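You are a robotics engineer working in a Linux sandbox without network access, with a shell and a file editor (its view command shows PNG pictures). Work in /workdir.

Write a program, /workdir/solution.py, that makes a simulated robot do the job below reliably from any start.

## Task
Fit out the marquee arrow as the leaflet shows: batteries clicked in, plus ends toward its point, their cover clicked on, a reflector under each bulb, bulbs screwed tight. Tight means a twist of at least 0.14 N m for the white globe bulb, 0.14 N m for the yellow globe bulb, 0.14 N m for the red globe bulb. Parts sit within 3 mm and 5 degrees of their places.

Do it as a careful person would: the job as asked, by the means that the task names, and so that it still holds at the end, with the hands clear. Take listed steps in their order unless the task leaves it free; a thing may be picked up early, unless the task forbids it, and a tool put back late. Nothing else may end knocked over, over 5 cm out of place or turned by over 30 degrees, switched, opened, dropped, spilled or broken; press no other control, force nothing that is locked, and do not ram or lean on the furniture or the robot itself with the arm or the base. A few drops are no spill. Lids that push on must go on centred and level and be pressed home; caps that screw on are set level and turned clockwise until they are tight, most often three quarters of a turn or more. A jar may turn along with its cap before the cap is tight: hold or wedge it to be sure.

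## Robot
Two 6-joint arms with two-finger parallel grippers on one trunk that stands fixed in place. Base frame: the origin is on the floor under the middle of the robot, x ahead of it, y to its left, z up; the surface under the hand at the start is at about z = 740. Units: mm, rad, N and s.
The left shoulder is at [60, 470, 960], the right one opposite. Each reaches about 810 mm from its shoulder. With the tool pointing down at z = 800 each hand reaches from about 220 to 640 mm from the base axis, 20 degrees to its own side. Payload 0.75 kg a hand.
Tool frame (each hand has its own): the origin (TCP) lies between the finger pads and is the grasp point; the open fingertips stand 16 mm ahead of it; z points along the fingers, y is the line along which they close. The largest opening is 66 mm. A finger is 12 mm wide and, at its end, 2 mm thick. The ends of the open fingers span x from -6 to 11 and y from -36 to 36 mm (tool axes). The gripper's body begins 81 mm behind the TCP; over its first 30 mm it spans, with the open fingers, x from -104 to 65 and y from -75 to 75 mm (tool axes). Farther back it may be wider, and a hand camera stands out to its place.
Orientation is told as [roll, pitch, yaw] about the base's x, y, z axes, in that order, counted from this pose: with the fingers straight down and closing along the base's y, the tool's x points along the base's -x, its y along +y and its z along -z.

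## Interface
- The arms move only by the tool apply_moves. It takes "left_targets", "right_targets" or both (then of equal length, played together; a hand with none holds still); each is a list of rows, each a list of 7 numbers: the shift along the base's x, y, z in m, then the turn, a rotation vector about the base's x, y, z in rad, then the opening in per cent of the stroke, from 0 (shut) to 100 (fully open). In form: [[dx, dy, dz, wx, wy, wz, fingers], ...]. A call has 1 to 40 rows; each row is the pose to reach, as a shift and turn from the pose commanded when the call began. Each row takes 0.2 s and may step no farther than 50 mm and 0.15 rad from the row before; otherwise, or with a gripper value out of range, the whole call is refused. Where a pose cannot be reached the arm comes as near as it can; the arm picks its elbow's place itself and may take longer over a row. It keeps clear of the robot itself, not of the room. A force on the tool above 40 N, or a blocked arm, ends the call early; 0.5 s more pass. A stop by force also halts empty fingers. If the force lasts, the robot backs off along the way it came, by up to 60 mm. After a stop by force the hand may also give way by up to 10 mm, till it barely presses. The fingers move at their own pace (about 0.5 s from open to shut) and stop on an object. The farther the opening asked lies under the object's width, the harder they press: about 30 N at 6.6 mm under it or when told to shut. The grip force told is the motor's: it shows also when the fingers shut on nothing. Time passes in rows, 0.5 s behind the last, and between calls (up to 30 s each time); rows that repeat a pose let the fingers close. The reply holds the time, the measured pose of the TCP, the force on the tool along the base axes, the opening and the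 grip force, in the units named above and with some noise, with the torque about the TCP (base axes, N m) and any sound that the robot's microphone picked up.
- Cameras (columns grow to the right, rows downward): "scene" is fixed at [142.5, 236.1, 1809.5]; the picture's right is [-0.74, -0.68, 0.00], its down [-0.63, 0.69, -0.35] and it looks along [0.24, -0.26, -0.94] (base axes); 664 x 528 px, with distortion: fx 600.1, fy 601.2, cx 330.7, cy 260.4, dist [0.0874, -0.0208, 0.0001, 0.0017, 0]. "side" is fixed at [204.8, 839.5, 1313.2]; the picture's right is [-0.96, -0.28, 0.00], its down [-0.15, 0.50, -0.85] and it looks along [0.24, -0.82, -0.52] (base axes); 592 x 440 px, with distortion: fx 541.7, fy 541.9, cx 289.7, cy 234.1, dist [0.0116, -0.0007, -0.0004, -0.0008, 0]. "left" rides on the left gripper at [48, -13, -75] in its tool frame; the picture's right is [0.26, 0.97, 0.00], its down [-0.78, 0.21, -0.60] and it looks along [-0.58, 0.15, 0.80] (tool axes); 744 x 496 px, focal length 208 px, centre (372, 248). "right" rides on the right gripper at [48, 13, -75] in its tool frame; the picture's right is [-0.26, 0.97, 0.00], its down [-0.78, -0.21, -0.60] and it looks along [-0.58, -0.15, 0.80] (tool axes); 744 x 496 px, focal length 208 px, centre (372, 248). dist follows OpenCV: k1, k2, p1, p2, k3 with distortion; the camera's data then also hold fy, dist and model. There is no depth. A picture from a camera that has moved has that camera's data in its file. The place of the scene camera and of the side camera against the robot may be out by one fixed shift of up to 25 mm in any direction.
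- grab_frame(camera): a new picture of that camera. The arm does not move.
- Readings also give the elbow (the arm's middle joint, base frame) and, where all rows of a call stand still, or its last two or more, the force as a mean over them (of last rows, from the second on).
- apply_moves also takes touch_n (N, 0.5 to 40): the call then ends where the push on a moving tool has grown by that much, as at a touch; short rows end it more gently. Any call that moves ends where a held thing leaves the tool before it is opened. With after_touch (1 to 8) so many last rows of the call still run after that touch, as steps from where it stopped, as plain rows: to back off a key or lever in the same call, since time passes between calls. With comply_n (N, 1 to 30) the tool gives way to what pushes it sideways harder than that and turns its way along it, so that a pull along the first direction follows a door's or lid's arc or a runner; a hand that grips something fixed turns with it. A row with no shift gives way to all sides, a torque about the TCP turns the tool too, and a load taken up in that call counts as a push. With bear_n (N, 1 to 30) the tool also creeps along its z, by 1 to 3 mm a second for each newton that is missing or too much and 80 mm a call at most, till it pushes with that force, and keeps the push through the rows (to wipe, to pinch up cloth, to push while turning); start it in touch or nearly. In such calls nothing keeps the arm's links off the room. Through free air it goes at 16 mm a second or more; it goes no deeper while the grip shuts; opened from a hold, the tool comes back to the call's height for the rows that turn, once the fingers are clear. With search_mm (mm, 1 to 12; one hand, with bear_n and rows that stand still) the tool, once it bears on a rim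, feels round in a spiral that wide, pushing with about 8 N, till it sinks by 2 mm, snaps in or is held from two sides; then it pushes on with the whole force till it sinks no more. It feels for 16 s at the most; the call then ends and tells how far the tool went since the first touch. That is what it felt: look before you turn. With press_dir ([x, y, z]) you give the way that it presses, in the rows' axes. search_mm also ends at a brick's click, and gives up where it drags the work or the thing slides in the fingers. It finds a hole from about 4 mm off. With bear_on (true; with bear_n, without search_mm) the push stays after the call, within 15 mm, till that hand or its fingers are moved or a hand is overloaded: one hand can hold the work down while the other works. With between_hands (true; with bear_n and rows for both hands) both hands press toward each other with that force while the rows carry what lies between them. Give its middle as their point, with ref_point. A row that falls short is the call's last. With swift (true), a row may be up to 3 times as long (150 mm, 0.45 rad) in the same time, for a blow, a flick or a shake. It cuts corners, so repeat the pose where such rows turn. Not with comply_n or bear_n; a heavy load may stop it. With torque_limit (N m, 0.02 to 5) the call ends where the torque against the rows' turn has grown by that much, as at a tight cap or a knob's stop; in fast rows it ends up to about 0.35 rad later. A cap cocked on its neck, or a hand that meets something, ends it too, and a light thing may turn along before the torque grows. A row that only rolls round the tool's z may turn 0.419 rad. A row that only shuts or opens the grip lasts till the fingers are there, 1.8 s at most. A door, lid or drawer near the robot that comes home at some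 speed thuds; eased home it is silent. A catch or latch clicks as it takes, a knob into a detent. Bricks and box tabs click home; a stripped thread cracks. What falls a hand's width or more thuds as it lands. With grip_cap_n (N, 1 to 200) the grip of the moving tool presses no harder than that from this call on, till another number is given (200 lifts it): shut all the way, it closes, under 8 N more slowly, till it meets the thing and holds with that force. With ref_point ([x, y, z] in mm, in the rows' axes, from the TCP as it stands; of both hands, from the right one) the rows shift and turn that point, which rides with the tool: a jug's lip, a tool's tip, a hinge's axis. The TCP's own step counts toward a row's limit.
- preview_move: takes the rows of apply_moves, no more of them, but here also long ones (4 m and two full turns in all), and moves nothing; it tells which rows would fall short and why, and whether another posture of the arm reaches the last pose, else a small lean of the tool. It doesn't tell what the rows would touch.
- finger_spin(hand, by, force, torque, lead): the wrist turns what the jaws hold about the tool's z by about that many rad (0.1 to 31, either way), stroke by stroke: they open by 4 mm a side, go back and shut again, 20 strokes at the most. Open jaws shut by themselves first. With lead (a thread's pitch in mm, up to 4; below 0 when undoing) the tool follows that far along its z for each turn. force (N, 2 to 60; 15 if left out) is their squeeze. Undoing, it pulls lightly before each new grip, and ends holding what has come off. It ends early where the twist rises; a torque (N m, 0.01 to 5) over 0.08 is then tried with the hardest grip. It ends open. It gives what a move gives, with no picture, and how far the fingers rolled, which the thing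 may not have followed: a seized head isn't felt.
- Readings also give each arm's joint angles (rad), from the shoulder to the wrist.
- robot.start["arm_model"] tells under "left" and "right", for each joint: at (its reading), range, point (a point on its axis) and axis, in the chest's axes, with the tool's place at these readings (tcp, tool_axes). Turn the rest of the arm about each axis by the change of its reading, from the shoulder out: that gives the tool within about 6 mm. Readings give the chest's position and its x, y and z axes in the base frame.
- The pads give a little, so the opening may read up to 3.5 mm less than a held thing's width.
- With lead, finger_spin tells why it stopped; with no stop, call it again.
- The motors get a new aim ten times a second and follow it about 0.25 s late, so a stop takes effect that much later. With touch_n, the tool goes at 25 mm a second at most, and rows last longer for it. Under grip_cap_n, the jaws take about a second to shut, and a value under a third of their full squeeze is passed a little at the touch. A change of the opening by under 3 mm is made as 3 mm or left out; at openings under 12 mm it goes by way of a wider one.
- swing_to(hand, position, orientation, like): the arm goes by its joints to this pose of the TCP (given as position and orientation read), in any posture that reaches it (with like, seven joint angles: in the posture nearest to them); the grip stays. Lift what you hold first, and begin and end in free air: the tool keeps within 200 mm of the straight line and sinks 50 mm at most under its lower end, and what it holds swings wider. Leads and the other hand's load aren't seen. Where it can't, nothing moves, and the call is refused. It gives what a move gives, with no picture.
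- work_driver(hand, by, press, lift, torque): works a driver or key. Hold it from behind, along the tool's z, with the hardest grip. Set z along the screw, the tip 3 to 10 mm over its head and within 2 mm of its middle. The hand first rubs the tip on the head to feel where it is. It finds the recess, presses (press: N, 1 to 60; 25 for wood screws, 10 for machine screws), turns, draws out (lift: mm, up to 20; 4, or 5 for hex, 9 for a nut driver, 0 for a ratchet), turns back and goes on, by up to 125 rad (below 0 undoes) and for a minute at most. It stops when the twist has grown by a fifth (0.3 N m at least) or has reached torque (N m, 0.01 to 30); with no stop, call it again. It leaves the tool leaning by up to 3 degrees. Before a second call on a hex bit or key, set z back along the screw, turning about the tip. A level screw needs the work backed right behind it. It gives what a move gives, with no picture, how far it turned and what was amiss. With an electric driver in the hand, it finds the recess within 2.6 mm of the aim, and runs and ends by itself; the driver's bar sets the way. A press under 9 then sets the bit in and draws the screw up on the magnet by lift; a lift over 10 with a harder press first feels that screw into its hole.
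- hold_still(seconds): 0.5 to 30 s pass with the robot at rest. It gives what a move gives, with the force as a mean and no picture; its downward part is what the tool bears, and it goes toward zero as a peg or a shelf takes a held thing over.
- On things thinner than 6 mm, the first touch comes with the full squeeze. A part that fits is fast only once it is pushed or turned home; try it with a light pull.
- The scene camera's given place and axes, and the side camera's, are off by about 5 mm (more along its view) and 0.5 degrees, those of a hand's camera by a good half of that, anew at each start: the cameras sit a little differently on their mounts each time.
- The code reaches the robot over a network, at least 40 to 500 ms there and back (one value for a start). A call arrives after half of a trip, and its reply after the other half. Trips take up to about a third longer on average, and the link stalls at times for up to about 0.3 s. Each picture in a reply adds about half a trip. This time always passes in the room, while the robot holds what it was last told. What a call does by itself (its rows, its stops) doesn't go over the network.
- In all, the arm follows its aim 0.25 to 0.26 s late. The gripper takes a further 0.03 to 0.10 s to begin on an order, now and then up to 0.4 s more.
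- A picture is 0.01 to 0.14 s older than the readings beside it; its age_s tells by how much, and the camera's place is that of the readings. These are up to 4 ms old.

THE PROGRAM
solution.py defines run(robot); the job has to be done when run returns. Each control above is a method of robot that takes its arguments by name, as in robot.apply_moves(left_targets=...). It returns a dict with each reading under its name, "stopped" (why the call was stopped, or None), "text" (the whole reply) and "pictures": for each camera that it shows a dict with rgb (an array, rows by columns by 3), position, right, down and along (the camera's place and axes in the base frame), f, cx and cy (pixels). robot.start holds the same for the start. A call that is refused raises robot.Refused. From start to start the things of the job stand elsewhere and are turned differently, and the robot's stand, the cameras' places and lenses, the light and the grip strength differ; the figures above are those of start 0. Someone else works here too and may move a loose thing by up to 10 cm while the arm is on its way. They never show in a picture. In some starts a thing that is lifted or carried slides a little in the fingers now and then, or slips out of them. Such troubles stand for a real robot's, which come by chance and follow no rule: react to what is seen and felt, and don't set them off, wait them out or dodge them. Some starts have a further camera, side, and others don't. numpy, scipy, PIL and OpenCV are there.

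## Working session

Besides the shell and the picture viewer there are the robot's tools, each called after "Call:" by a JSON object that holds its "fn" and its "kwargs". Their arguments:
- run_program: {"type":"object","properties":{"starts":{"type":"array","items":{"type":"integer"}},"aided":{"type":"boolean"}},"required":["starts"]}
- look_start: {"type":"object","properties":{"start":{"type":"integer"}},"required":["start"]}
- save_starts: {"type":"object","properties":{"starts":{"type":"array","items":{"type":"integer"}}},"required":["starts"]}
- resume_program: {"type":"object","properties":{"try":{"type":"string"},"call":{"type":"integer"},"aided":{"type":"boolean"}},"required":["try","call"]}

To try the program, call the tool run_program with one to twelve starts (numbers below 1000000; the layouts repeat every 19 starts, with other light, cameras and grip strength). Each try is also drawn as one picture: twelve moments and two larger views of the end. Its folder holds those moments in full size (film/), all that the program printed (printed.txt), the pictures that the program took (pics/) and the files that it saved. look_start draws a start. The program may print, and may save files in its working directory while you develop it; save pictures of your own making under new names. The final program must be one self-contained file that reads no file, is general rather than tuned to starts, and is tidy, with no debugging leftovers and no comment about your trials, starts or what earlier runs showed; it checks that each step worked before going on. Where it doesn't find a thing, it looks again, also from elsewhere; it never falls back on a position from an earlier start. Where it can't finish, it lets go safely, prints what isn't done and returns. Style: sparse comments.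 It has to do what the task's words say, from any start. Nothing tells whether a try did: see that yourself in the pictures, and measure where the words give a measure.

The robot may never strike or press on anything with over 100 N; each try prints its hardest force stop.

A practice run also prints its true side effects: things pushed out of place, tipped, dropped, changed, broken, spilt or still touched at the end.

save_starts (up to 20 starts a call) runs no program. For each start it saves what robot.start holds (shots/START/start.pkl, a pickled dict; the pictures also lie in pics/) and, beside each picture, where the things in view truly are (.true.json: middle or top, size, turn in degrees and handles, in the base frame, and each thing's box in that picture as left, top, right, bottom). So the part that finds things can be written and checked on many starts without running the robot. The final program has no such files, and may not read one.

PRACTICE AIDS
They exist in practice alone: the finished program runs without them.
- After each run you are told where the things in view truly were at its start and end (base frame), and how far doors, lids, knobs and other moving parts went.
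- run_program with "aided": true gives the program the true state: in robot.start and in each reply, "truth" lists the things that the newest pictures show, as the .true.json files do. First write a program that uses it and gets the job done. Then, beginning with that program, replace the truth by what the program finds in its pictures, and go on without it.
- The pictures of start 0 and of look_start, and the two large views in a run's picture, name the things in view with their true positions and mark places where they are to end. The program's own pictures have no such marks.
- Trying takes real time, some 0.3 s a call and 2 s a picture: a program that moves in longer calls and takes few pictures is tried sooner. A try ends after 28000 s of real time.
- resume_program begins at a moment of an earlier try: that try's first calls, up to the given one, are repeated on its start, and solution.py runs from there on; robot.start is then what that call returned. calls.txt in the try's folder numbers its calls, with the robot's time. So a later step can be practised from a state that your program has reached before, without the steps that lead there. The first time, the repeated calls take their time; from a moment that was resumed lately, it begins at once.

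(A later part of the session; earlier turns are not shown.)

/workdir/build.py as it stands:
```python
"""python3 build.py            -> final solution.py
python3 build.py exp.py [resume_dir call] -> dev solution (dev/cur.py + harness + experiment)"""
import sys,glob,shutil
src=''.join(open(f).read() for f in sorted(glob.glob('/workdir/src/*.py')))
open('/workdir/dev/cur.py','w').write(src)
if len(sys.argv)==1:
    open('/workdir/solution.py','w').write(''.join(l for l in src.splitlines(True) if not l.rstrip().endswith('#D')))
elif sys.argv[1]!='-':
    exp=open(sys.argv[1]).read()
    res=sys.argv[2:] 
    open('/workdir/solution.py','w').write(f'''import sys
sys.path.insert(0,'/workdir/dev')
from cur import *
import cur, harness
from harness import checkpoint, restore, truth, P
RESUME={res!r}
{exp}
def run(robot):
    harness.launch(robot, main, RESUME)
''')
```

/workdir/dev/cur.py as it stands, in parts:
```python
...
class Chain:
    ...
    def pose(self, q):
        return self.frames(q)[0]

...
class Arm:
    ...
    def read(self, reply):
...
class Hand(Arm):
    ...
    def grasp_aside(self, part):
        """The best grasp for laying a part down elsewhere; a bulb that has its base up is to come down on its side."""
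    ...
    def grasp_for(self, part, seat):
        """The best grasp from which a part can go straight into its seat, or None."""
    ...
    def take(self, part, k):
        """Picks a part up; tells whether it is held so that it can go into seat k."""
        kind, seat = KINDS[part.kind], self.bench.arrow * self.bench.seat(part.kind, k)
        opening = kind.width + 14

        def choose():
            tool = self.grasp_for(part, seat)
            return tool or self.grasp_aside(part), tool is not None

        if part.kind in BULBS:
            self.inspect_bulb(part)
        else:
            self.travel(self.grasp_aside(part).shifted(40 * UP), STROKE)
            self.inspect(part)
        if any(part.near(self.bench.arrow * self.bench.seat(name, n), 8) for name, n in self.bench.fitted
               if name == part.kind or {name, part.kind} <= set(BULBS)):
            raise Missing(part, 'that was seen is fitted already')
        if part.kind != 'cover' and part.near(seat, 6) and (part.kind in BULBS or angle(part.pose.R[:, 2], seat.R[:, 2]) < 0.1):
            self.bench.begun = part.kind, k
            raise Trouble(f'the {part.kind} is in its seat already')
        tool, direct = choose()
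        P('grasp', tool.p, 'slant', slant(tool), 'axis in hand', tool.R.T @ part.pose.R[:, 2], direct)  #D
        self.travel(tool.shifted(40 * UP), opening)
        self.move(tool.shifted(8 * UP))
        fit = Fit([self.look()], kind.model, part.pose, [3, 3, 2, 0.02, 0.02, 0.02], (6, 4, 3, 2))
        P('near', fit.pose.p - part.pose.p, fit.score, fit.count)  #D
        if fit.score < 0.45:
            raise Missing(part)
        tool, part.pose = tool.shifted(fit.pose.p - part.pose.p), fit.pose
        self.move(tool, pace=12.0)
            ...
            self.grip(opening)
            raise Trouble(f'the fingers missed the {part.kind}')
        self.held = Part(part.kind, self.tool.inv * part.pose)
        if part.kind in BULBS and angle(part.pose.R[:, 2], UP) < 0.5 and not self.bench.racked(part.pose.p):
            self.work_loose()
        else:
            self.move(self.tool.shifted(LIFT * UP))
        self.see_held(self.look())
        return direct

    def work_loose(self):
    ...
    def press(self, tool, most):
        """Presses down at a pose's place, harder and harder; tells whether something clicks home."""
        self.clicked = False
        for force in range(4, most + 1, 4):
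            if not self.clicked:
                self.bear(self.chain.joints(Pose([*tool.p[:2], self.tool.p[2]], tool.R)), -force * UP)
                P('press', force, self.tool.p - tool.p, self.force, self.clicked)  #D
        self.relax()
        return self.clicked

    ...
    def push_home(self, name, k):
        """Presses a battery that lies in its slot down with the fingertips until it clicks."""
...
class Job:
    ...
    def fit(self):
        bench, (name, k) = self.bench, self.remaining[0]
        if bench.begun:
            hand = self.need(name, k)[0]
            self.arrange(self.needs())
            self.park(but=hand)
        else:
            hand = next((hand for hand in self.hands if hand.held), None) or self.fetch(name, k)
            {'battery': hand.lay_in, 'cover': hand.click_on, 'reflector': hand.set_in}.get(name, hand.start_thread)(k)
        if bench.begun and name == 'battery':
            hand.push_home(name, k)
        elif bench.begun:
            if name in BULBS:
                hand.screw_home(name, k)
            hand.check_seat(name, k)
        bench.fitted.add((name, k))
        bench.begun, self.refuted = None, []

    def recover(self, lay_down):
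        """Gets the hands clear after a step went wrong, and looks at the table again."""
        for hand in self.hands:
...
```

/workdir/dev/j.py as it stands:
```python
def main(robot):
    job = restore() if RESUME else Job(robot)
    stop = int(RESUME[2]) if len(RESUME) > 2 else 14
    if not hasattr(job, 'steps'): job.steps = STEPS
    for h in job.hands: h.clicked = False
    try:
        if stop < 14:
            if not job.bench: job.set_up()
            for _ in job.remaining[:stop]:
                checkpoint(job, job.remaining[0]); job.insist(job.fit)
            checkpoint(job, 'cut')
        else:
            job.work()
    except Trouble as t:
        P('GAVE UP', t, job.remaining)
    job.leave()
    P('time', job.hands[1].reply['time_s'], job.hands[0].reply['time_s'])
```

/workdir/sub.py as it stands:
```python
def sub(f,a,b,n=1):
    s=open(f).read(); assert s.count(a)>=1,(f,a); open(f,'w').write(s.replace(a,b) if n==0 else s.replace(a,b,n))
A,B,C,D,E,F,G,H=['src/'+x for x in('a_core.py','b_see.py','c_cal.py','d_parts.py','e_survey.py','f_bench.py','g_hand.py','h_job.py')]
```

```bash
cd /workdir; cat > tmp/e7.py <<'E'
from sub import *
sub(G,'''        """Presses down at a pose's place, harder and harder; tells whether something clicks home."""
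        self.clicked = False
''','''        """Presses down at a pose's place, harder and harder; tells whether the part has clicked home."""
''')
sub(H,'''        if bench.begun and name == 'battery':
            hand.push_home(name, k)
        elif bench.begun:
''','''        if bench.begun and name == 'battery':
            if not hand.clicked:
                hand.push_home(name, k)
        elif bench.begun:
''')
sub(H,'''        bench.begun, self.refuted = None, []
''','''        bench.begun, self.refuted = None, []
        for hand in self.hands:
            hand.clicked = False
''')
sub(G,'''        opening = kind.width + 14

        def choose():
            tool = self.grasp_for(part, seat)
            return tool or self.grasp_aside(part), tool is not None

''','''        opening, self.clicked = kind.width + 14, False
''')
sub(G,'''        tool, direct = choose()
''','''        direct = self.grasp_for(part, seat)
        tool = direct or self.grasp_aside(part)
''')
sub(G,"tool.R.T @ part.pose.R[:, 2], direct)","tool.R.T @ part.pose.R[:, 2], bool(direct))")
sub(G,"        return direct\n","        return direct is not None\n")
E
python3 - <<'E'
import sys;sys.path.insert(0,'/workdir');exec(open('/workdir/tmp/e7.py').read())
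E
python3 build.py -; python3 -m pyflakes dev/cur.py 2>&1 | head -5; rm -rf tmp/src_031; cp -r src tmp/src_031; python3 build.py dev/j.py; df -h /workdir | tail -1; du -sh runs
```

```text
python3.13: No module named pyflakes
/dev/vda        252G  7.7G   74G  10% /
5.9G	runs
```

Call:
{"fn": "run_program", "kwargs": {"starts": [38,39,40,42,45,47,51,53,55,44,48,52], "aided": true}}

```text
start 38: the program ran to its end; ended at 1344 s after 767 calls; force stops 0; side effects: none; picture: runs/031_start38/film.png
truly, at the start (base frame, mm): red marquee arrow middle [523.0, -23.0, 752.0], turned -95.0 degrees; silver reflector middle [457.0, 395.0, 752.0], turned 90.0 degrees; silver reflector middle [457.0, 317.0, 752.0], turned 90.0 degrees; silver reflector middle [458.0, 239.0, 752.0], turned 90.0 degrees; silver reflector middle [573.0, 343.0, 752.0], turned 12.0 degrees; silver reflector middle [587.0, 251.0, 752.0], turned -27.0 degrees; green battery middle [372.0, 386.0, 751.0], turned -90.0 degrees; green battery middle [372.0, 316.0, 751.0], turned 90.0 degrees; green battery middle [373.0, 246.0, 751.0], turned -90.0 degrees; battery cover middle [401.0, -355.0, 754.0], turned -90.0 degrees; white globe bulb middle [488.0, -395.0, 775.0], turned 90.0 degrees; white globe bulb middle [690.0, -273.0, 755.0], turned 143.0 degrees; yellow globe bulb middle [578.0, -429.0, 775.0], turned 90.0 degrees; yellow globe bulb middle [488.0, -315.0, 775.0], turned 90.0 degrees; red globe bulb middle [578.0, -355.0, 775.0], turned 90.0 degrees; bulb tray middle [488.0, -355.0, 749.0], turned -90.0 degrees
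truly, at the end (base frame, mm): red marquee arrow middle [498.0, -16.0, 752.0], turned -89.0 degrees; silver reflector middle [496.0, 52.0, 753.0], turned 33.0 degrees; silver reflector middle [497.0, -18.0, 753.0], turned -40.0 degrees; silver reflector middle [543.0, -71.0, 753.0], turned -70.0 degrees; silver reflector middle [453.0, -73.0, 753.0], turned -96.0 degrees; silver reflector middle [499.0, -128.0, 753.0], turned -179.0 degrees; green battery middle [496.0, 122.0, 756.0], turned -90.0 degrees; green battery middle [514.0, 123.0, 756.0], turned -90.0 degrees; green battery middle [478.0, 122.0, 756.0], turned -89.0 degrees; battery cover middle [496.0, 122.0, 769.0], turned 91.0 degrees; white globe bulb middle [498.0, -18.0, 781.0], turned -99.0 degrees; white globe bulb middle [497.0, 52.0, 781.0], turned -151.0 degrees; yellow globe bulb middle [544.0, -71.0, 781.0], turned -89.0 degrees; yellow globe bulb middle [454.0, -72.0, 781.0], turned -95.0 degrees; red globe bulb middle [499.0, -128.0, 781.0], turned -121.0 degrees; bulb tray middle [486.0, -355.0, 749.0], turned -90.0 degrees

start 39: the program ran to its end; ended at 1149 s after 712 calls; force stops 0; side effects: none; picture: runs/031_start39/film.png
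truly, at the start (base frame, mm): red marquee arrow middle [446.0, 20.0, 752.0], turned -93.0 degrees; silver reflector middle [363.0, 443.0, 752.0], turned 90.0 degrees; silver reflector middle [363.0, 365.0, 752.0], turned 90.0 degrees; silver reflector middle [363.0, 287.0, 752.0], turned 90.0 degrees; silver reflector middle [482.0, 427.0, 752.0], turned -34.0 degrees; silver reflector middle [458.0, 323.0, 752.0], turned 90.0 degrees; green battery middle [278.0, 435.0, 751.0], turned -90.0 degrees; green battery middle [278.0, 365.0, 751.0], turned 90.0 degrees; green battery middle [278.0, 295.0, 751.0], turned -90.0 degrees; battery cover middle [301.0, -305.0, 754.0], turned -90.0 degrees; white globe bulb middle [388.0, -345.0, 775.0], turned 90.0 degrees; white globe bulb middle [478.0, -231.0, 775.0], turned 90.0 degrees; yellow globe bulb middle [478.0, -379.0, 775.0], turned 90.0 degrees; yellow globe bulb middle [388.0, -265.0, 775.0], turned 90.0 degrees; red globe bulb middle [543.0, -223.0, 755.0], turned 168.0 degrees; reflector tray middle [388.0, 365.0, 746.0], turned -90.0 degrees
truly, at the end (base frame, mm): red marquee arrow middle [425.0, 20.0, 752.0], turned -97.0 degrees; silver reflector middle [425.0, 18.0, 753.0], turned 143.0 degrees; silver reflector middle [433.0, 88.0, 753.0], turned -30.0 degrees; silver reflector middle [464.0, -41.0, 753.0], turned -97.0 degrees; silver reflector middle [412.0, -91.0, 753.0], turned -21.0 degrees; silver reflector middle [374.0, -30.0, 753.0], turned 162.0 degrees; green battery middle [441.0, 158.0, 756.0], turned -96.0 degrees; green battery middle [459.0, 155.0, 756.0], turned -98.0 degrees; green battery middle [423.0, 160.0, 756.0], turned -96.0 degrees; battery cover middle [441.0, 158.0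, 769.0], turned -96.0 degrees; white globe bulb middle [425.0, 18.0, 781.0], turned 32.0 degrees; white globe bulb middle [433.0, 88.0, 781.0], turned 13.0 degrees; yellow globe bulb middle [463.0, -40.0, 781.0], turned 46.0 degrees; yellow globe bulb middle [374.0, -30.0, 781.0], turned 38.0 degrees; red globe bulb middle [412.0, -91.0, 781.0], turned 73.0 degrees; reflector tray middle [388.0, 365.0, 746.0], turned -90.0 degrees
Trying again: the reflector is not where it was seen

start 40: the program ran to its end; ended at 1383 s after 740 calls; force stops 0; side effects: none; picture: runs/031_start40/film.png
truly, at the start (base frame, mm): red marquee arrow middle [457.0, 23.0, 752.0], turned -178.0 degrees; silver reflector middle [420.0, 405.0, 752.0], turned 90.0 degrees; silver reflector middle [420.0, 327.0, 752.0], turned 90.0 degrees; silver reflector middle [420.0, 249.0, 752.0], turned 90.0 degrees; silver reflector middle [515.0, 369.0, 752.0], turned 90.0 degrees; silver reflector middle [559.0, 291.0, 752.0], turned -156.0 degrees; green battery middle [335.0, 398.0, 751.0], turned -90.0 degrees; green battery middle [335.0, 328.0, 751.0], turned 90.0 degrees; green battery middle [335.0, 258.0, 751.0], turned -90.0 degrees; battery cover middle [359.0, -311.0, 754.0], turned -117.0 degrees; white globe bulb middle [447.0, -393.0, 775.0], turned 91.0 degrees; white globe bulb middle [572.0, -274.0, 773.0], turned -58.0 degrees; yellow globe bulb middle [538.0, -425.0, 775.0], turned 91.0 degrees; yellow globe bulb middle [446.0, -313.0, 775.0], turned 91.0 degrees; red globe bulb middle [536.0, -351.0, 775.0], turned 91.0 degrees; bulb tray middle [446.0, -353.0, 749.0], turned -89.0 degrees
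truly, at the end (base frame, mm): red marquee arrow middle [436.0, 18.0, 752.0], turned 175.0 degrees; silver reflector middle [504.0, 11.0, 753.0], turned 111.0 degrees; silver reflector middle [434.0, 18.0, 753.0], turned 74.0 degrees; silver reflector middle [377.0, -22.0, 753.0], turned 173.0 degrees; silver reflector middle [384.0, 67.0, 753.0], turned 72.0 degrees; silver reflector middle [324.0, 27.0, 753.0], turned -148.0 degrees; green battery middle [574.0, 6.0, 756.0], turned 175.0 degrees; green battery middle [572.0, -12.0, 756.0], turned 176.0 degrees; green battery middle [575.0, 24.0, 757.0], turned 175.0 degrees; battery cover middle [574.0, 6.0, 769.0], turned 175.0 degrees; white globe bulb middle [434.0, 18.0, 781.0], turned -36.0 degrees; white globe bulb middle [504.0, 12.0, 781.0], turned 142.0 degrees; yellow globe bulb middle [377.0, -22.0, 781.0], turned -33.0 degrees; yellow globe bulb middle [385.0, 68.0, 781.0], turned -39.0 degrees; red globe bulb middle [325.0, 28.0, 781.0], turned -33.0 degrees; bulb tray middle [445.0, -353.0, 749.0], turned -89.0 degrees

start 42: the program ran to its end; ended at 1200 s after 758 calls; force stops 0; side effects: none; picture: runs/031_start42/film.png
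truly, at the start (base frame, mm): red marquee arrow middle [413.0, -20.0, 752.0], turned -90.0 degrees; silver reflector middle [366.0, 392.0, 752.0], turned 90.0 degrees; silver reflector middle [365.0, 314.0, 752.0], turned 90.0 degrees; silver reflector middle [365.0, 236.0, 752.0], turned 90.0 degrees; silver reflector middle [498.0, 343.0, 752.0], turned -150.0 degrees; silver reflector middle [460.0, 271.0, 752.0], turned 90.0 degrees; green battery middle [281.0, 384.0, 751.0], turned -90.0 degrees; green battery middle [280.0, 314.0, 751.0], turned 90.0 degrees; green battery middle [280.0, 244.0, 751.0], turned -90.0 degrees; battery cover middle [317.0, -327.0, 754.0], turned -80.0 degrees; white globe bulb middle [388.0, -395.0, 775.0], turned 90.0 degrees; white globe bulb middle [550.0, -263.0, 755.0], turned 94.0 degrees; yellow globe bulb middle [478.0, -429.0, 775.0], turned 90.0 degrees; yellow globe bulb middle [388.0, -315.0, 775.0], turned 90.0 degrees; red globe bulb middle [627.0, -331.0, 762.0], turned 160.0 degrees; reflector tray middle [390.0, 314.0, 746.0], turned -90.0 degrees
truly, at the end (base frame, mm): red marquee arrow middle [389.0, -26.0, 752.0], turned -90.0 degrees; silver reflector middle [388.0, 42.0, 753.0], turned 90.0 degrees; silver reflector middle [389.0, -28.0, 753.0], turned 8.0 degrees; silver reflector middle [434.0, -82.0, 753.0], turned -102.0 degrees; silver reflector middle [390.0, -138.0, 753.0], turned 119.0 degrees; silver reflector middle [344.0, -82.0, 753.0], turned -18.0 degrees; green battery middle [370.0, 112.0, 757.0], turned -90.0 degrees; green battery middle [388.0, 112.0, 756.0], turned -90.0 degrees; green battery middle [406.0, 112.0, 756.0], turned -90.0 degrees; battery cover middle [388.0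, 112.0, 769.0], turned -89.0 degrees; white globe bulb middle [389.0, -28.0, 781.0], turned -70.0 degrees; white globe bulb middle [389.0, 42.0, 781.0], turned -37.0 degrees; yellow globe bulb middle [435.0, -82.0, 781.0], turned -79.0 degrees; yellow globe bulb middle [345.0, -83.0, 781.0], turned -89.0 degrees; red globe bulb middle [390.0, -138.0, 781.0], turned -148.0 degrees; bulb tray middle [388.0, -355.0, 749.0], turned -90.0 degrees
Trying again: the battery is not where it was seen

start 45: the program ran to its end; ended at 1311 s after 726 calls; force stops 0; side effects: none; picture: runs/031_start45/film.png
truly, at the start (base frame, mm): red marquee arrow middle [431.0, 21.0, 752.0], turned -88.0 degrees; silver reflector middle [370.0, 454.0, 752.0], turned 88.0 degrees; silver reflector middle [368.0, 376.0, 752.0], turned 88.0 degrees; silver reflector middle [366.0, 298.0, 752.0], turned 88.0 degrees; silver reflector middle [498.0, 404.0, 752.0], turned 165.0 degrees; silver reflector middle [465.0, 320.0, 752.0], turned -173.0 degrees; green battery middle [285.0, 448.0, 751.0], turned -92.0 degrees; green battery middle [283.0, 378.0, 751.0], turned 88.0 degrees; green battery middle [281.0, 308.0, 751.0], turned -92.0 degrees; battery cover middle [285.0, -270.0, 754.0], turned 168.0 degrees; white globe bulb middle [383.0, -345.0, 775.0], turned 90.0 degrees; white globe bulb middle [648.0, -305.0, 755.0], turned 91.0 degrees; yellow globe bulb middle [473.0, -379.0, 775.0], turned 90.0 degrees; yellow globe bulb middle [383.0, -265.0, 775.0], turned 90.0 degrees; red globe bulb middle [555.0, -215.0, 755.0], turned 69.0 degrees; bulb tray middle [383.0, -305.0, 749.0], turned -90.0 degrees
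truly, at the end (base frame, mm): red marquee arrow middle [400.0, 12.0, 752.0], turned -88.0 degrees; silver reflector middle [397.0, 80.0, 753.0], turned -58.0 degrees; silver reflector middle [400.0, 10.0, 753.0], turned -19.0 degrees; silver reflector middle [447.0, -42.0, 753.0], turned 99.0 degrees; silver reflector middle [404.0, -100.0, 753.0], turned 26.0 degrees; silver reflector middle [357.0, -46.0, 753.0], turned 90.0 degrees; green battery middle [395.0, 150.0, 756.0], turned -88.0 degrees; green battery middle [413.0, 151.0, 756.0], turned -88.0 degrees; green battery middle [377.0, 150.0, 757.0], turned -89.0 degrees; battery cover middle [395.0, 150.0, 769.0], turned -88.0 degrees; white globe bulb middle [400.0, 10.0, 781.0], turned -107.0 degrees; white globe bulb middle [398.0, 80.0, 781.0], turned -73.0 degrees; yellow globe bulb middle [448.0, -42.0, 781.0], turned -96.0 degrees; yellow globe bulb middle [358.0, -45.0, 781.0], turned -115.0 degrees; red globe bulb middle [405.0, -99.0, 781.0], turned -40.0 degrees; reflector tray middle [393.0, 375.0, 746.0], turned -92.0 degrees

start 47: the program ran to its end; ended at 1157 s after 690 calls; force stops 0; side effects: none; picture: runs/031_start47/film.png
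truly, at the start (base frame, mm): red marquee arrow middle [532.0, -72.0, 752.0], turned 87.0 degrees; silver reflector middle [475.0, 347.0, 752.0], turned 88.0 degrees; silver reflector middle [473.0, 269.0, 752.0], turned 88.0 degrees; silver reflector middle [470.0, 191.0, 752.0], turned 88.0 degrees; silver reflector middle [569.0, 308.0, 752.0], turned 88.0 degrees; silver reflector middle [588.0, 201.0, 752.0], turned -137.0 degrees; green battery middle [390.0, 341.0, 751.0], turned -92.0 degrees; green battery middle [388.0, 271.0, 751.0], turned 88.0 degrees; green battery middle [385.0, 201.0, 751.0], turned -92.0 degrees; battery cover middle [410.0, -401.0, 754.0], turned -91.0 degrees; white globe bulb middle [497.0, -443.0, 775.0], turned 89.0 degrees; white globe bulb middle [651.0, -500.0, 755.0], turned 166.0 degrees; yellow globe bulb middle [586.0, -479.0, 775.0], turned 89.0 degrees; yellow globe bulb middle [498.0, -363.0, 775.0], turned 89.0 degrees; red globe bulb middle [587.0, -405.0, 775.0], turned 89.0 degrees; bulb tray middle [497.0, -403.0, 749.0], turned -91.0 degrees
truly, at the end (base frame, mm): red marquee arrow middle [515.0, -65.0, 752.0], turned 92.0 degrees; silver reflector middle [517.0, -133.0, 753.0], turned -150.0 degrees; silver reflector middle [514.0, -62.0, 753.0], turned 137.0 degrees; silver reflector middle [468.0, -10.0, 753.0], turned -11.0 degrees; silver reflector middle [558.0, -7.0, 753.0], turned -11.0 degrees; silver reflector middle [510.0, 48.0, 753.0], turned 84.0 degrees; green battery middle [520.0, -203.0, 756.0], turned 91.0 degrees; green battery middle [502.0, -203.0, 756.0], turned 91.0 degrees; green battery middle [538.0, -202.0, 756.0], turned 92.0 degrees; battery cover middle [520.0, -203.0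, 769.0], turned 92.0 degrees; white globe bulb middle [515.0, -63.0, 781.0], turned -109.0 degrees; white globe bulb middle [517.0, -133.0, 781.0], turned -20.0 degrees; yellow globe bulb middle [468.0, -10.0, 781.0], turned -99.0 degrees; yellow globe bulb middle [558.0, -7.0, 781.0], turned -112.0 degrees; red globe bulb middle [511.0, 47.0, 781.0], turned -89.0 degrees; bulb tray middle [495.0, -402.0, 749.0], turned -92.0 degrees
Trying again: the cover is not where it was seen

start 51: the program ran to its end; ended at 1234 s after 829 calls; force stops 0; side effects: none; picture: runs/031_start51/film.png
truly, at the start (base frame, mm): red marquee arrow middle [527.0, -133.0, 752.0], turned -90.0 degrees; silver reflector middle [471.0, 300.0, 752.0], turned 90.0 degrees; silver reflector middle [471.0, 222.0, 752.0], turned 90.0 degrees; silver reflector middle [472.0, 144.0, 752.0], turned 90.0 degrees; silver reflector middle [566.0, 264.0, 752.0], turned 90.0 degrees; silver reflector middle [604.0, 181.0, 752.0], turned -35.0 degrees; green battery middle [386.0, 292.0, 751.0], turned -90.0 degrees; green battery middle [386.0, 222.0, 751.0], turned 90.0 degrees; green battery middle [387.0, 152.0, 751.0], turned -90.0 degrees; battery cover middle [399.0, -459.0, 754.0], turned -91.0 degrees; white globe bulb middle [485.0, -500.0, 775.0], turned 89.0 degrees; white globe bulb middle [681.0, -369.0, 755.0], turned 163.0 degrees; yellow globe bulb middle [575.0, -535.0, 775.0], turned 89.0 degrees; yellow globe bulb middle [486.0, -420.0, 775.0], turned 89.0 degrees; red globe bulb middle [576.0, -461.0, 775.0], turned 89.0 degrees; bulb tray middle [486.0, -460.0, 749.0], turned -91.0 degrees
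truly, at the end (base frame, mm): red marquee arrow middle [511.0, -128.0, 752.0], turned -98.0 degrees; silver reflector middle [520.0, -60.0, 753.0], turned 82.0 degrees; silver reflector middle [510.0, -130.0, 753.0], turned 142.0 degrees; silver reflector middle [547.0, -190.0, 753.0], turned 152.0 degrees; silver reflector middle [459.0, -177.0, 753.0], turned 151.0 degrees; silver reflector middle [495.0, -238.0, 753.0], turned -4.0 degrees; green battery middle [530.0, 9.0, 756.0], turned -98.0 degrees; green battery middle [548.0, 6.0, 756.0], turned -98.0 degrees; green battery middle [512.0, 11.0, 756.0], turned -99.0 degrees; battery cover middle [530.0, 9.0, 769.0], turned 82.0 degrees; white globe bulb middle [511.0, -130.0, 781.0], turned 40.0 degrees; white globe bulb middle [520.0, -61.0, 781.0], turned 76.0 degrees; yellow globe bulb middle [548.0, -190.0, 781.0], turned 40.0 degrees; yellow globe bulb middle [459.0, -177.0, 781.0], turned 31.0 degrees; red globe bulb middle [496.0, -239.0, 781.0], turned 41.0 degrees; bulb tray middle [485.0, -460.0, 749.0], turned -91.0 degrees

start 53: the program ran to its end; ended at 1371 s after 840 calls; force stops 0; side effects: none; picture: runs/031_start53/film.png
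truly, at the start (base frame, mm): red marquee arrow middle [508.0, 11.0, 752.0], turned 172.0 degrees; silver reflector middle [474.0, 422.0, 752.0], turned 92.0 degrees; silver reflector middle [476.0, 344.0, 752.0], turned 92.0 degrees; silver reflector middle [478.0, 266.0, 752.0], turned 92.0 degrees; silver reflector middle [570.0, 388.0, 752.0], turned 92.0 degrees; silver reflector middle [572.0, 304.0, 752.0], turned 92.0 degrees; green battery middle [389.0, 411.0, 751.0], turned -88.0 degrees; green battery middle [391.0, 341.0, 751.0], turned 92.0 degrees; green battery middle [393.0, 271.0, 751.0], turned -88.0 degrees; battery cover middle [401.0, -305.0, 754.0], turned -90.0 degrees; white globe bulb middle [488.0, -345.0, 775.0], turned 90.0 degrees; white globe bulb middle [727.0, -312.0, 755.0], turned 176.0 degrees; yellow globe bulb middle [578.0, -379.0, 775.0], turned 90.0 degrees; yellow globe bulb middle [488.0, -265.0, 775.0], turned 90.0 degrees; red globe bulb middle [448.0, -208.0, 766.0], turned -117.0 degrees; bulb tray middle [488.0, -305.0, 749.0], turned -90.0 degrees
truly, at the end (base frame, mm): red marquee arrow middle [487.0, 6.0, 752.0], turned 171.0 degrees; silver reflector middle [554.0, -5.0, 753.0], turned 131.0 degrees; silver reflector middle [484.0, 6.0, 753.0], turned 101.0 degrees; silver reflector middle [425.0, -29.0, 753.0], turned 174.0 degrees; silver reflector middle [437.0, 59.0, 753.0], turned 53.0 degrees; silver reflector middle [376.0, 23.0, 753.0], turned 23.0 degrees; green battery middle [623.0, -15.0, 756.0], turned 171.0 degrees; green battery middle [620.0, -33.0, 756.0], turned 172.0 degrees; green battery middle [626.0, 3.0, 756.0], turned 171.0 degrees; battery cover middle [623.0, -15.0, 769.0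], turned -9.0 degrees; white globe bulb middle [485.0, 7.0, 781.0], turned -57.0 degrees; white globe bulb middle [554.0, -4.0, 781.0], turned -56.0 degrees; yellow globe bulb middle [424.0, -29.0, 781.0], turned -58.0 degrees; yellow globe bulb middle [438.0, 60.0, 781.0], turned -68.0 degrees; red globe bulb middle [376.0, 24.0, 781.0], turned -136.0 degrees; reflector tray middle [501.0, 344.0, 746.0], turned -88.0 degrees

start 55: the program ran to its end; ended at 1554 s after 845 calls; force stops 0; side effects: none; picture: runs/031_start55/film.png
truly, at the start (base frame, mm): red marquee arrow middle [429.0, 44.0, 752.0], turned -90.0 degrees; silver reflector middle [375.0, 462.0, 752.0], turned 87.0 degrees; silver reflector middle [371.0, 384.0, 752.0], turned 87.0 degrees; silver reflector middle [367.0, 306.0, 752.0], turned 87.0 degrees; silver reflector middle [468.0, 421.0, 752.0], turned 87.0 degrees; silver reflector middle [464.0, 337.0, 752.0], turned 87.0 degrees; green battery middle [290.0, 458.0, 751.0], turned -93.0 degrees; green battery middle [286.0, 388.0, 751.0], turned 87.0 degrees; green battery middle [283.0, 318.0, 751.0], turned -93.0 degrees; battery cover middle [325.0, -304.0, 754.0], turned -86.0 degrees; white globe bulb middle [415.0, -338.0, 775.0], turned 93.0 degrees; white globe bulb middle [362.0, -289.0, 766.0], turned -8.0 degrees; yellow globe bulb middle [507.0, -367.0, 775.0], turned 93.0 degrees; yellow globe bulb middle [411.0, -259.0, 775.0], turned 93.0 degrees; red globe bulb middle [537.0, -273.0, 773.0], turned -113.0 degrees; bulb tray middle [413.0, -299.0, 749.0], turned -87.0 degrees
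truly, at the end (base frame, mm): red marquee arrow middle [409.0, 36.0, 752.0], turned -86.0 degrees; silver reflector middle [410.0, 35.0, 753.0], turned -99.0 degrees; silver reflector middle [405.0, 104.0, 753.0], turned -9.0 degrees; silver reflector middle [459.0, -16.0, 753.0], turned 81.0 degrees; silver reflector middle [369.0, -24.0, 753.0], turned -28.0 degrees; silver reflector middle [419.0, -76.0, 753.0], turned 176.0 degrees; green battery middle [399.0, 174.0, 756.0], turned -86.0 degrees; green battery middle [417.0, 175.0, 757.0], turned -87.0 degrees; green battery middle [381.0, 172.0, 756.0], turned -86.0 degrees; battery cover middle [399.0, 174.0, 769.0], turned 94.0 degrees; white globe bulb middle [404.0, 104.0, 781.0], turned -94.0 degrees; white globe bulb middle [409.0, 34.0, 781.0], turned 122.0 degrees; yellow globe bulb middle [458.0, -16.0, 781.0], turned -102.0 degrees; yellow globe bulb middle [369.0, -23.0, 781.0], turned -117.0 degrees; red globe bulb middle [418.0, -75.0, 781.0], turned 22.0 degrees; reflector tray middle [395.0, 383.0, 746.0], turned -93.0 degrees
Trying again: the white is not where it was seen
Trying again: the white is not seen in the hand

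start 44: the program ran to its end; ended at 1326 s after 756 calls; force stops 0; side effects: none; picture: runs/031_start44/film.png
truly, at the start (base frame, mm): red marquee arrow middle [514.0, 31.0, 752.0], turned -92.0 degrees; silver reflector middle [410.0, 490.0, 752.0], turned 96.0 degrees; silver reflector middle [417.0, 412.0, 752.0], turned 96.0 degrees; silver reflector middle [425.0, 335.0, 752.0], turned 96.0 degrees; silver reflector middle [508.0, 463.0, 752.0], turned 96.0 degrees; silver reflector middle [516.0, 380.0, 752.0], turned 96.0 degrees; green battery middle [326.0, 474.0, 751.0], turned -84.0 degrees; green battery middle [333.0, 404.0, 751.0], turned 96.0 degrees; green battery middle [340.0, 334.0, 751.0], turned -84.0 degrees; battery cover middle [366.0, -306.0, 754.0], turned -92.0 degrees; white globe bulb middle [451.0, -349.0, 775.0], turned 88.0 degrees; white globe bulb middle [622.0, -233.0, 766.0], turned -10.0 degrees; yellow globe bulb middle [539.0, -386.0, 775.0], turned 88.0 degrees; yellow globe bulb middle [454.0, -269.0, 775.0], turned 88.0 degrees; red globe bulb middle [487.0, -204.0, 776.0], turned 74.0 degrees; reflector tray middle [442.0, 415.0, 746.0], turned -84.0 degrees
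truly, at the end (base frame, mm): red marquee arrow middle [488.0, 37.0, 752.0], turned -82.0 degrees; silver reflector middle [478.0, 104.0, 753.0], turned 36.0 degrees; silver reflector middle [487.0, 35.0, 753.0], turned -36.0 degrees; silver reflector middle [539.0, -13.0, 753.0], turned -76.0 degrees; silver reflector middle [451.0, -25.0, 753.0], turned -66.0 degrees; silver reflector middle [502.0, -75.0, 753.0], turned -89.0 degrees; green battery middle [469.0, 173.0, 756.0], turned -82.0 degrees; green battery middle [486.0, 176.0, 756.0], turned -83.0 degrees; green battery middle [451.0, 171.0, 756.0], turned -81.0 degrees; battery cover middle [469.0, 173.0, 769.0], turned 98.0 degrees; white globe bulb middle [488.0, 35.0, 781.0], turned -103.0 degrees; white globe bulb middle [478.0, 104.0, 781.0], turned 34.0 degrees; yellow globe bulb middle [540.0, -13.0, 781.0], turned -104.0 degrees; yellow globe bulb middle [451.0, -25.0, 781.0], turned -114.0 degrees; red globe bulb middle [503.0, -74.0, 781.0], turned -148.0 degrees; reflector tray middle [442.0, 415.0, 746.0], turned -84.0 degrees
Trying again: the reflector is not where it was seen
Trying again: the white is not where it was seen

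start 48: the program ran to its end; ended at 1555 s after 840 calls; force stops 0; side effects: none; picture: runs/031_start48/film.png
truly, at the start (base frame, mm): red marquee arrow middle [575.0, 42.0, 752.0], turned -91.0 degrees; silver reflector middle [513.0, 443.0, 752.0], turned 90.0 degrees; silver reflector middle [513.0, 365.0, 752.0], turned 90.0 degrees; silver reflector middle [513.0, 287.0, 752.0], turned 90.0 degrees; silver reflector middle [608.0, 407.0, 752.0], turned 90.0 degrees; silver reflector middle [608.0, 323.0, 752.0], turned 90.0 degrees; green battery middle [428.0, 435.0, 751.0], turned -90.0 degrees; green battery middle [428.0, 365.0, 751.0], turned 90.0 degrees; green battery middle [428.0, 295.0, 751.0], turned -90.0 degrees; battery cover middle [463.0, -307.0, 754.0], turned -90.0 degrees; white globe bulb middle [538.0, -345.0, 775.0], turned 90.0 degrees; white globe bulb middle [523.0, -164.0, 766.0], turned 90.0 degrees; yellow globe bulb middle [628.0, -379.0, 775.0], turned 90.0 degrees; yellow globe bulb middle [538.0, -265.0, 775.0], turned 90.0 degrees; red globe bulb middle [628.0, -305.0, 775.0], turned 90.0 degrees; bulb tray middle [538.0, -305.0, 749.0], turned -90.0 degrees
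truly, at the end (base frame, mm): red marquee arrow middle [516.0, -35.0, 752.0], turned 17.0 degrees; silver reflector middle [451.0, -55.0, 753.0], turned 132.0 degrees; silver reflector middle [518.0, -35.0, 753.0], turned 106.0 degrees; silver reflector middle [558.0, 24.0, 753.0], turned -115.0 degrees; silver reflector middle [583.0, -62.0, 753.0], turned 76.0 degrees; silver reflector middle [623.0, -3.0, 753.0], turned -154.0 degrees; green battery middle [384.0, -75.0, 756.0], turned 16.0 degrees; green battery middle [379.0, -57.0, 756.0], turned 16.0 degrees; green battery middle [389.0, -92.0, 756.0], turned 17.0 degrees; battery cover middle [384.0, -75.0, 769.0], turned -163.0 degrees; white globe bulb middle [518.0, -34.0, 781.0], turned 57.0 degrees; white globe bulb middle [689.0, 53.0, 755.0], turned 28.0 degrees; yellow globe bulb middle [557.0, 25.0, 781.0], turned 81.0 degrees; yellow globe bulb middle [583.0, -62.0, 781.0], turned 67.0 degrees; red globe bulb middle [624.0, -2.0, 781.0], turned 67.0 degrees; reflector tray middle [537.0, 365.0, 746.0], turned -90.0 degrees
Trying again: the reflector cannot be put in as it is held
Trying again: the white is not where it was seen
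Trying again: a bulb is out of reach
Trying again: a bulb is out of reach
Trying again: a bulb is out of reach
Trying again: a bulb is out of reach
Trying again: a bulb is out of reach
Trying again: a bulb is out of reach
Trying again: a bulb is out of reach
Trying again: a bulb is out of reach

start 52: the program ran to its end; ended at 1420 s after 883 calls; force stops 0; side effects: none; picture: runs/031_start52/film.png
truly, at the start (base frame, mm): red marquee arrow middle [454.0, -16.0, 752.0], turned -169.0 degrees; silver reflector middle [427.0, 423.0, 752.0], turned 84.0 degrees; silver reflector middle [419.0, 346.0, 752.0], turned 84.0 degrees; silver reflector middle [410.0, 268.0, 752.0], turned 84.0 degrees; silver reflector middle [546.0, 371.0, 752.0], turned 170.0 degrees; silver reflector middle [508.0, 293.0, 752.0], turned 84.0 degrees; green battery middle [342.0, 425.0, 751.0], turned -96.0 degrees; green battery middle [334.0, 355.0, 751.0], turned 84.0 degrees; green battery middle [326.0, 285.0, 751.0], turned -96.0 degrees; battery cover middle [353.0, -253.0, 754.0], turned 49.0 degrees; white globe bulb middle [449.0, -349.0, 775.0], turned 94.0 degrees; white globe bulb middle [532.0, -229.0, 775.0], turned 94.0 degrees; yellow globe bulb middle [541.0, -377.0, 775.0], turned 94.0 degrees; yellow globe bulb middle [444.0, -269.0, 775.0], turned 94.0 degrees; red globe bulb middle [601.0, -189.0, 755.0], turned 79.0 degrees; bulb tray middle [446.0, -309.0, 749.0], turned -86.0 degrees
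truly, at the end (base frame, mm): red marquee arrow middle [429.0, -13.0, 752.0], turned -172.0 degrees; silver reflector middle [496.0, -4.0, 753.0], turned -11.0 degrees; silver reflector middle [426.0, -14.0, 753.0], turned 71.0 degrees; silver reflector middle [379.0, -65.0, 753.0], turned 1.0 degrees; silver reflector middle [317.0, -29.0, 753.0], turned 120.0 degrees; silver reflector middle [367.0, 24.0, 753.0], turned 81.0 degrees; green battery middle [566.0, 7.0, 756.0], turned -172.0 degrees; green battery middle [568.0, -11.0, 756.0], turned -173.0 degrees; green battery middle [563.0, 24.0, 756.0], turned -172.0 degrees; battery cover middle [566.0, 7.0, 769.0], turned 8.0 degrees; white globe bulb middle [427.0, -13.0, 781.0], turned -28.0 degrees; white globe bulb middle [496.0, -3.0, 781.0], turned -58.0 degrees; yellow globe bulb middle [380.0, -66.0, 781.0], turned -28.0 degrees; yellow globe bulb middle [367.0, 23.0, 781.0], turned -39.0 degrees; red globe bulb middle [318.0, -29.0, 781.0], turned 31.0 degrees; reflector tray middle [442.0, 343.0, 746.0], turned -96.0 degrees
```

```bash
cd /workdir && wc -l src/*.py && ./tt 031_start48 14 6 | cut -c1-220 | head -150
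```

```text
   373 src/a_core.py
   270 src/b_see.py
    84 src/c_cal.py
   138 src/d_parts.py
   197 src/e_survey.py
   263 src/f_bench.py
   667 src/g_hand.py
   285 src/h_job.py
  2277 total
[282] set [-0.11 0.65 2.31] [-0.2 -0.1 1.3]
[286] arrow [-0.16 0.12 0.18 -0.13 0.3 0.64] 0.815 203
[286] seated reflector 0 [-0.25 0.25 -0.32 0.48 4.5 0.] 0.944 68 TRUE [455, 5, 753] y131 t0
[286] checkpoint ('reflector', 1)
[288] inspect reflector [510.08 365.4 744.31] [0.01 -0. 1.] from [0.28 0.39 0.29] 1 54 TRUE [512, 366, 752] y90 t0
[288] grasp [510.24 365.38 768.69] slant 0.295 axis in hand [-0.3 -0. -0.96] True
[291] near [-0.04 -0.16 -0.19] 0.981 53
[293] settled [0.3 -0.1 0.25]
[294] gripped 46.5 10.6 [0.7 0.2 0.45]
[296] held [7.09 0.11 23.42] [-0.29 -0. -0.96] moved [-0.82 0.55 -0.13 -0.82 -5.77 0.23] 0.891 41
[298] held [7.21 0.06 23.33] [-0.29 -0. -0.96] moved [0.12 -0.05 -0.08 0.27 2.83 -0.07] 0.935 43
[298] arrow [-0.17 -0.24 0.15 1.86 0.3 -0.19] 0.89 170
[300] held [7.1 -0.06 23.02] [-0.27 0.01 -0.96] moved [-0.11 -0.12 -0.32 7.03 -19.34 -2.01] 1 46
[300] arrow [0.2 -0.18 -0.07 1.7 -0.22 0.4] 0.868 164
[301] TROUBLE the reflector cannot be put in as it is held
[302] put down [425.98 332.06 768.19] 0.3 [-0.03 0.01 1.] 1 -3
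[309] scene arrow (array([517.15, 23.97, 0.28]), 0.95) had [517.65 23.93 0.28] TRUE [520, 24, 752] y16 t0
[309] trays [-1.77 0.11 0.] [0.09 -0.05 0.]
[311] inspect reflector [423.37 329.13 747.28] [0.01 -0. 1.] from [0.56 -0.07 3.26] 1 54 TRUE [425, 329, 755] y108 t0
[311] grasp [423.58 329.04 771.66] slant 0.292 axis in hand [-0.3 0. -0.96] True
[314] near [0.42 -0.15 -0.07] 0.944 51
--
[802] pinch 2.8 [0.5 -0.05 0.95] TRUE [404, -28, 752] y-128 t1
[803] raise 6 2.09 [5.1 -5.2 -10.5]
[804] raise 8 3.49 [0.6 0.1 -11.4]
[806] slid 8 [1.21 -5.19 11.2 -0.02 -0.01 -0.03] [-9.6 14.4 -4.6] [-0.29 -0.07 -0.05] 2.8
[812] scene arrow (array([499.38, -2.72, -0.35]), 0.8702064896755162) had [501.16 -2.22 -0.32] TRUE [503, -2, 752] y-20 t0
[812] route [[499.38, -2.72, -0.35], [509.38, -12.72, 0.17], [509.38, -32.72, 0.3]]
[812] pull right (array([-45.92, -45.55, 25.]), 2.0000888986069337e-06) 14 14
[815] arrow [0.55 0.68 0.23 1.05 1.47 3.19] 0.728 110
[818] pinch 2.8 [1.67 0.19 1.61] TRUE [503, -2, 752] y-20 t0
[819] raise 6 1.5 [2.8 3.9 -11.8]
[820] raise 8 2.91 [8.6 11.3 -14.1]
[821] slid 8 [3.41 -1.97 2.56 -0. 0.01 -0.01] [15.7 13.8 -13.2] [-0.24 0. -0.24] 2.8
[828] scene arrow (array([513.83, -35.07, 0.29]), 0.9349112426035503) had [513.16 -35.02 0.29] TRUE [516, -35, 752] y17 t0
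[830] globe [522.31 -134.09 800.13] from [1.97 26.84 41.6] 0.48 12 TRUE [518, -34, 781] y57 t0
[830] TROUBLE the white is not where it was seen
[833] scene arrow (array([513.63, -35.07, 0.29]), 0.9585798816568047) had [513.83 -35.07 0.29] TRUE [516, -35, 752] y17 t0
[833] trays [0.4 0.19 3.14] [-2.07 0.33 -0.01]
[833] TROUBLE a bulb is out of reach
[834] scene arrow (array([513.77, -35.05, 0.29]), 0.9378698224852071) had [513.63 -35.07 0.29] TRUE [516, -35, 752] y17 t0
[834] trays [0.07 -0.13 -0.] [0.04 -0.1 0.]
[834] TROUBLE a bulb is out of reach
[835] scene arrow (array([513.48, -35.01, 0.29]), 0.9437869822485208) had [513.77 -35.05 0.29] TRUE [516, -35, 752] y17 t0
[835] trays [-0.04 0.11 0.] [0.08 0.03 0.]
[835] TROUBLE a bulb is out of reach
[836] scene arrow (array([513.61, -35.05, 0.29]), 0.9437869822485208) had [513.48 -35.01 0.29] TRUE [516, -35, 752] y17 t0
[836] trays [0. 0.01 0.] [-0.14 -0.11 -0.]
[836] TROUBLE a bulb is out of reach
[837] scene arrow (array([513.34, -35.02, 0.29]), 0.9467455621301775) had [513.61 -35.05 0.29] TRUE [516, -35, 752] y17 t0
[837] trays [-0. -0.07 -0.] [0.09 0. 0.]
[837] TROUBLE a bulb is out of reach
[838] scene arrow (array([513.68, -35.02, 0.29]), 0.9378698224852071) had [513.34 -35.02 0.29] TRUE [516, -35, 752] y17 t0
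[838] trays [0.16 0.03 0.] [-0.04 0.13 -0.]
[838] TROUBLE a bulb is out of reach
[839] scene arrow (array([513.58, -34.85, 0.29]), 0.9260355029585798) had [513.68 -35.02 0.29] TRUE [516, -35, 752] y17 t0
[839] trays [-0.08 -0.04 -0.] [-0.02 0. 0.]
[839] TROUBLE a bulb is out of reach
[840] scene arrow (array([513.5 , -35.07, 0.29]), 0.9408284023668639) had [513.58 -34.85 0.29] TRUE [516, -35, 752] y17 t0
[840] trays [-0.13 0. -0.] [-0.03 -0.06 0.]
[840] TROUBLE a bulb is out of reach
[840] GAVE UP a bulb is out of reach [('white', 0)]
[840] time 1510.4 1459.9
[840] end; real 1566 s cpu 105 s
```

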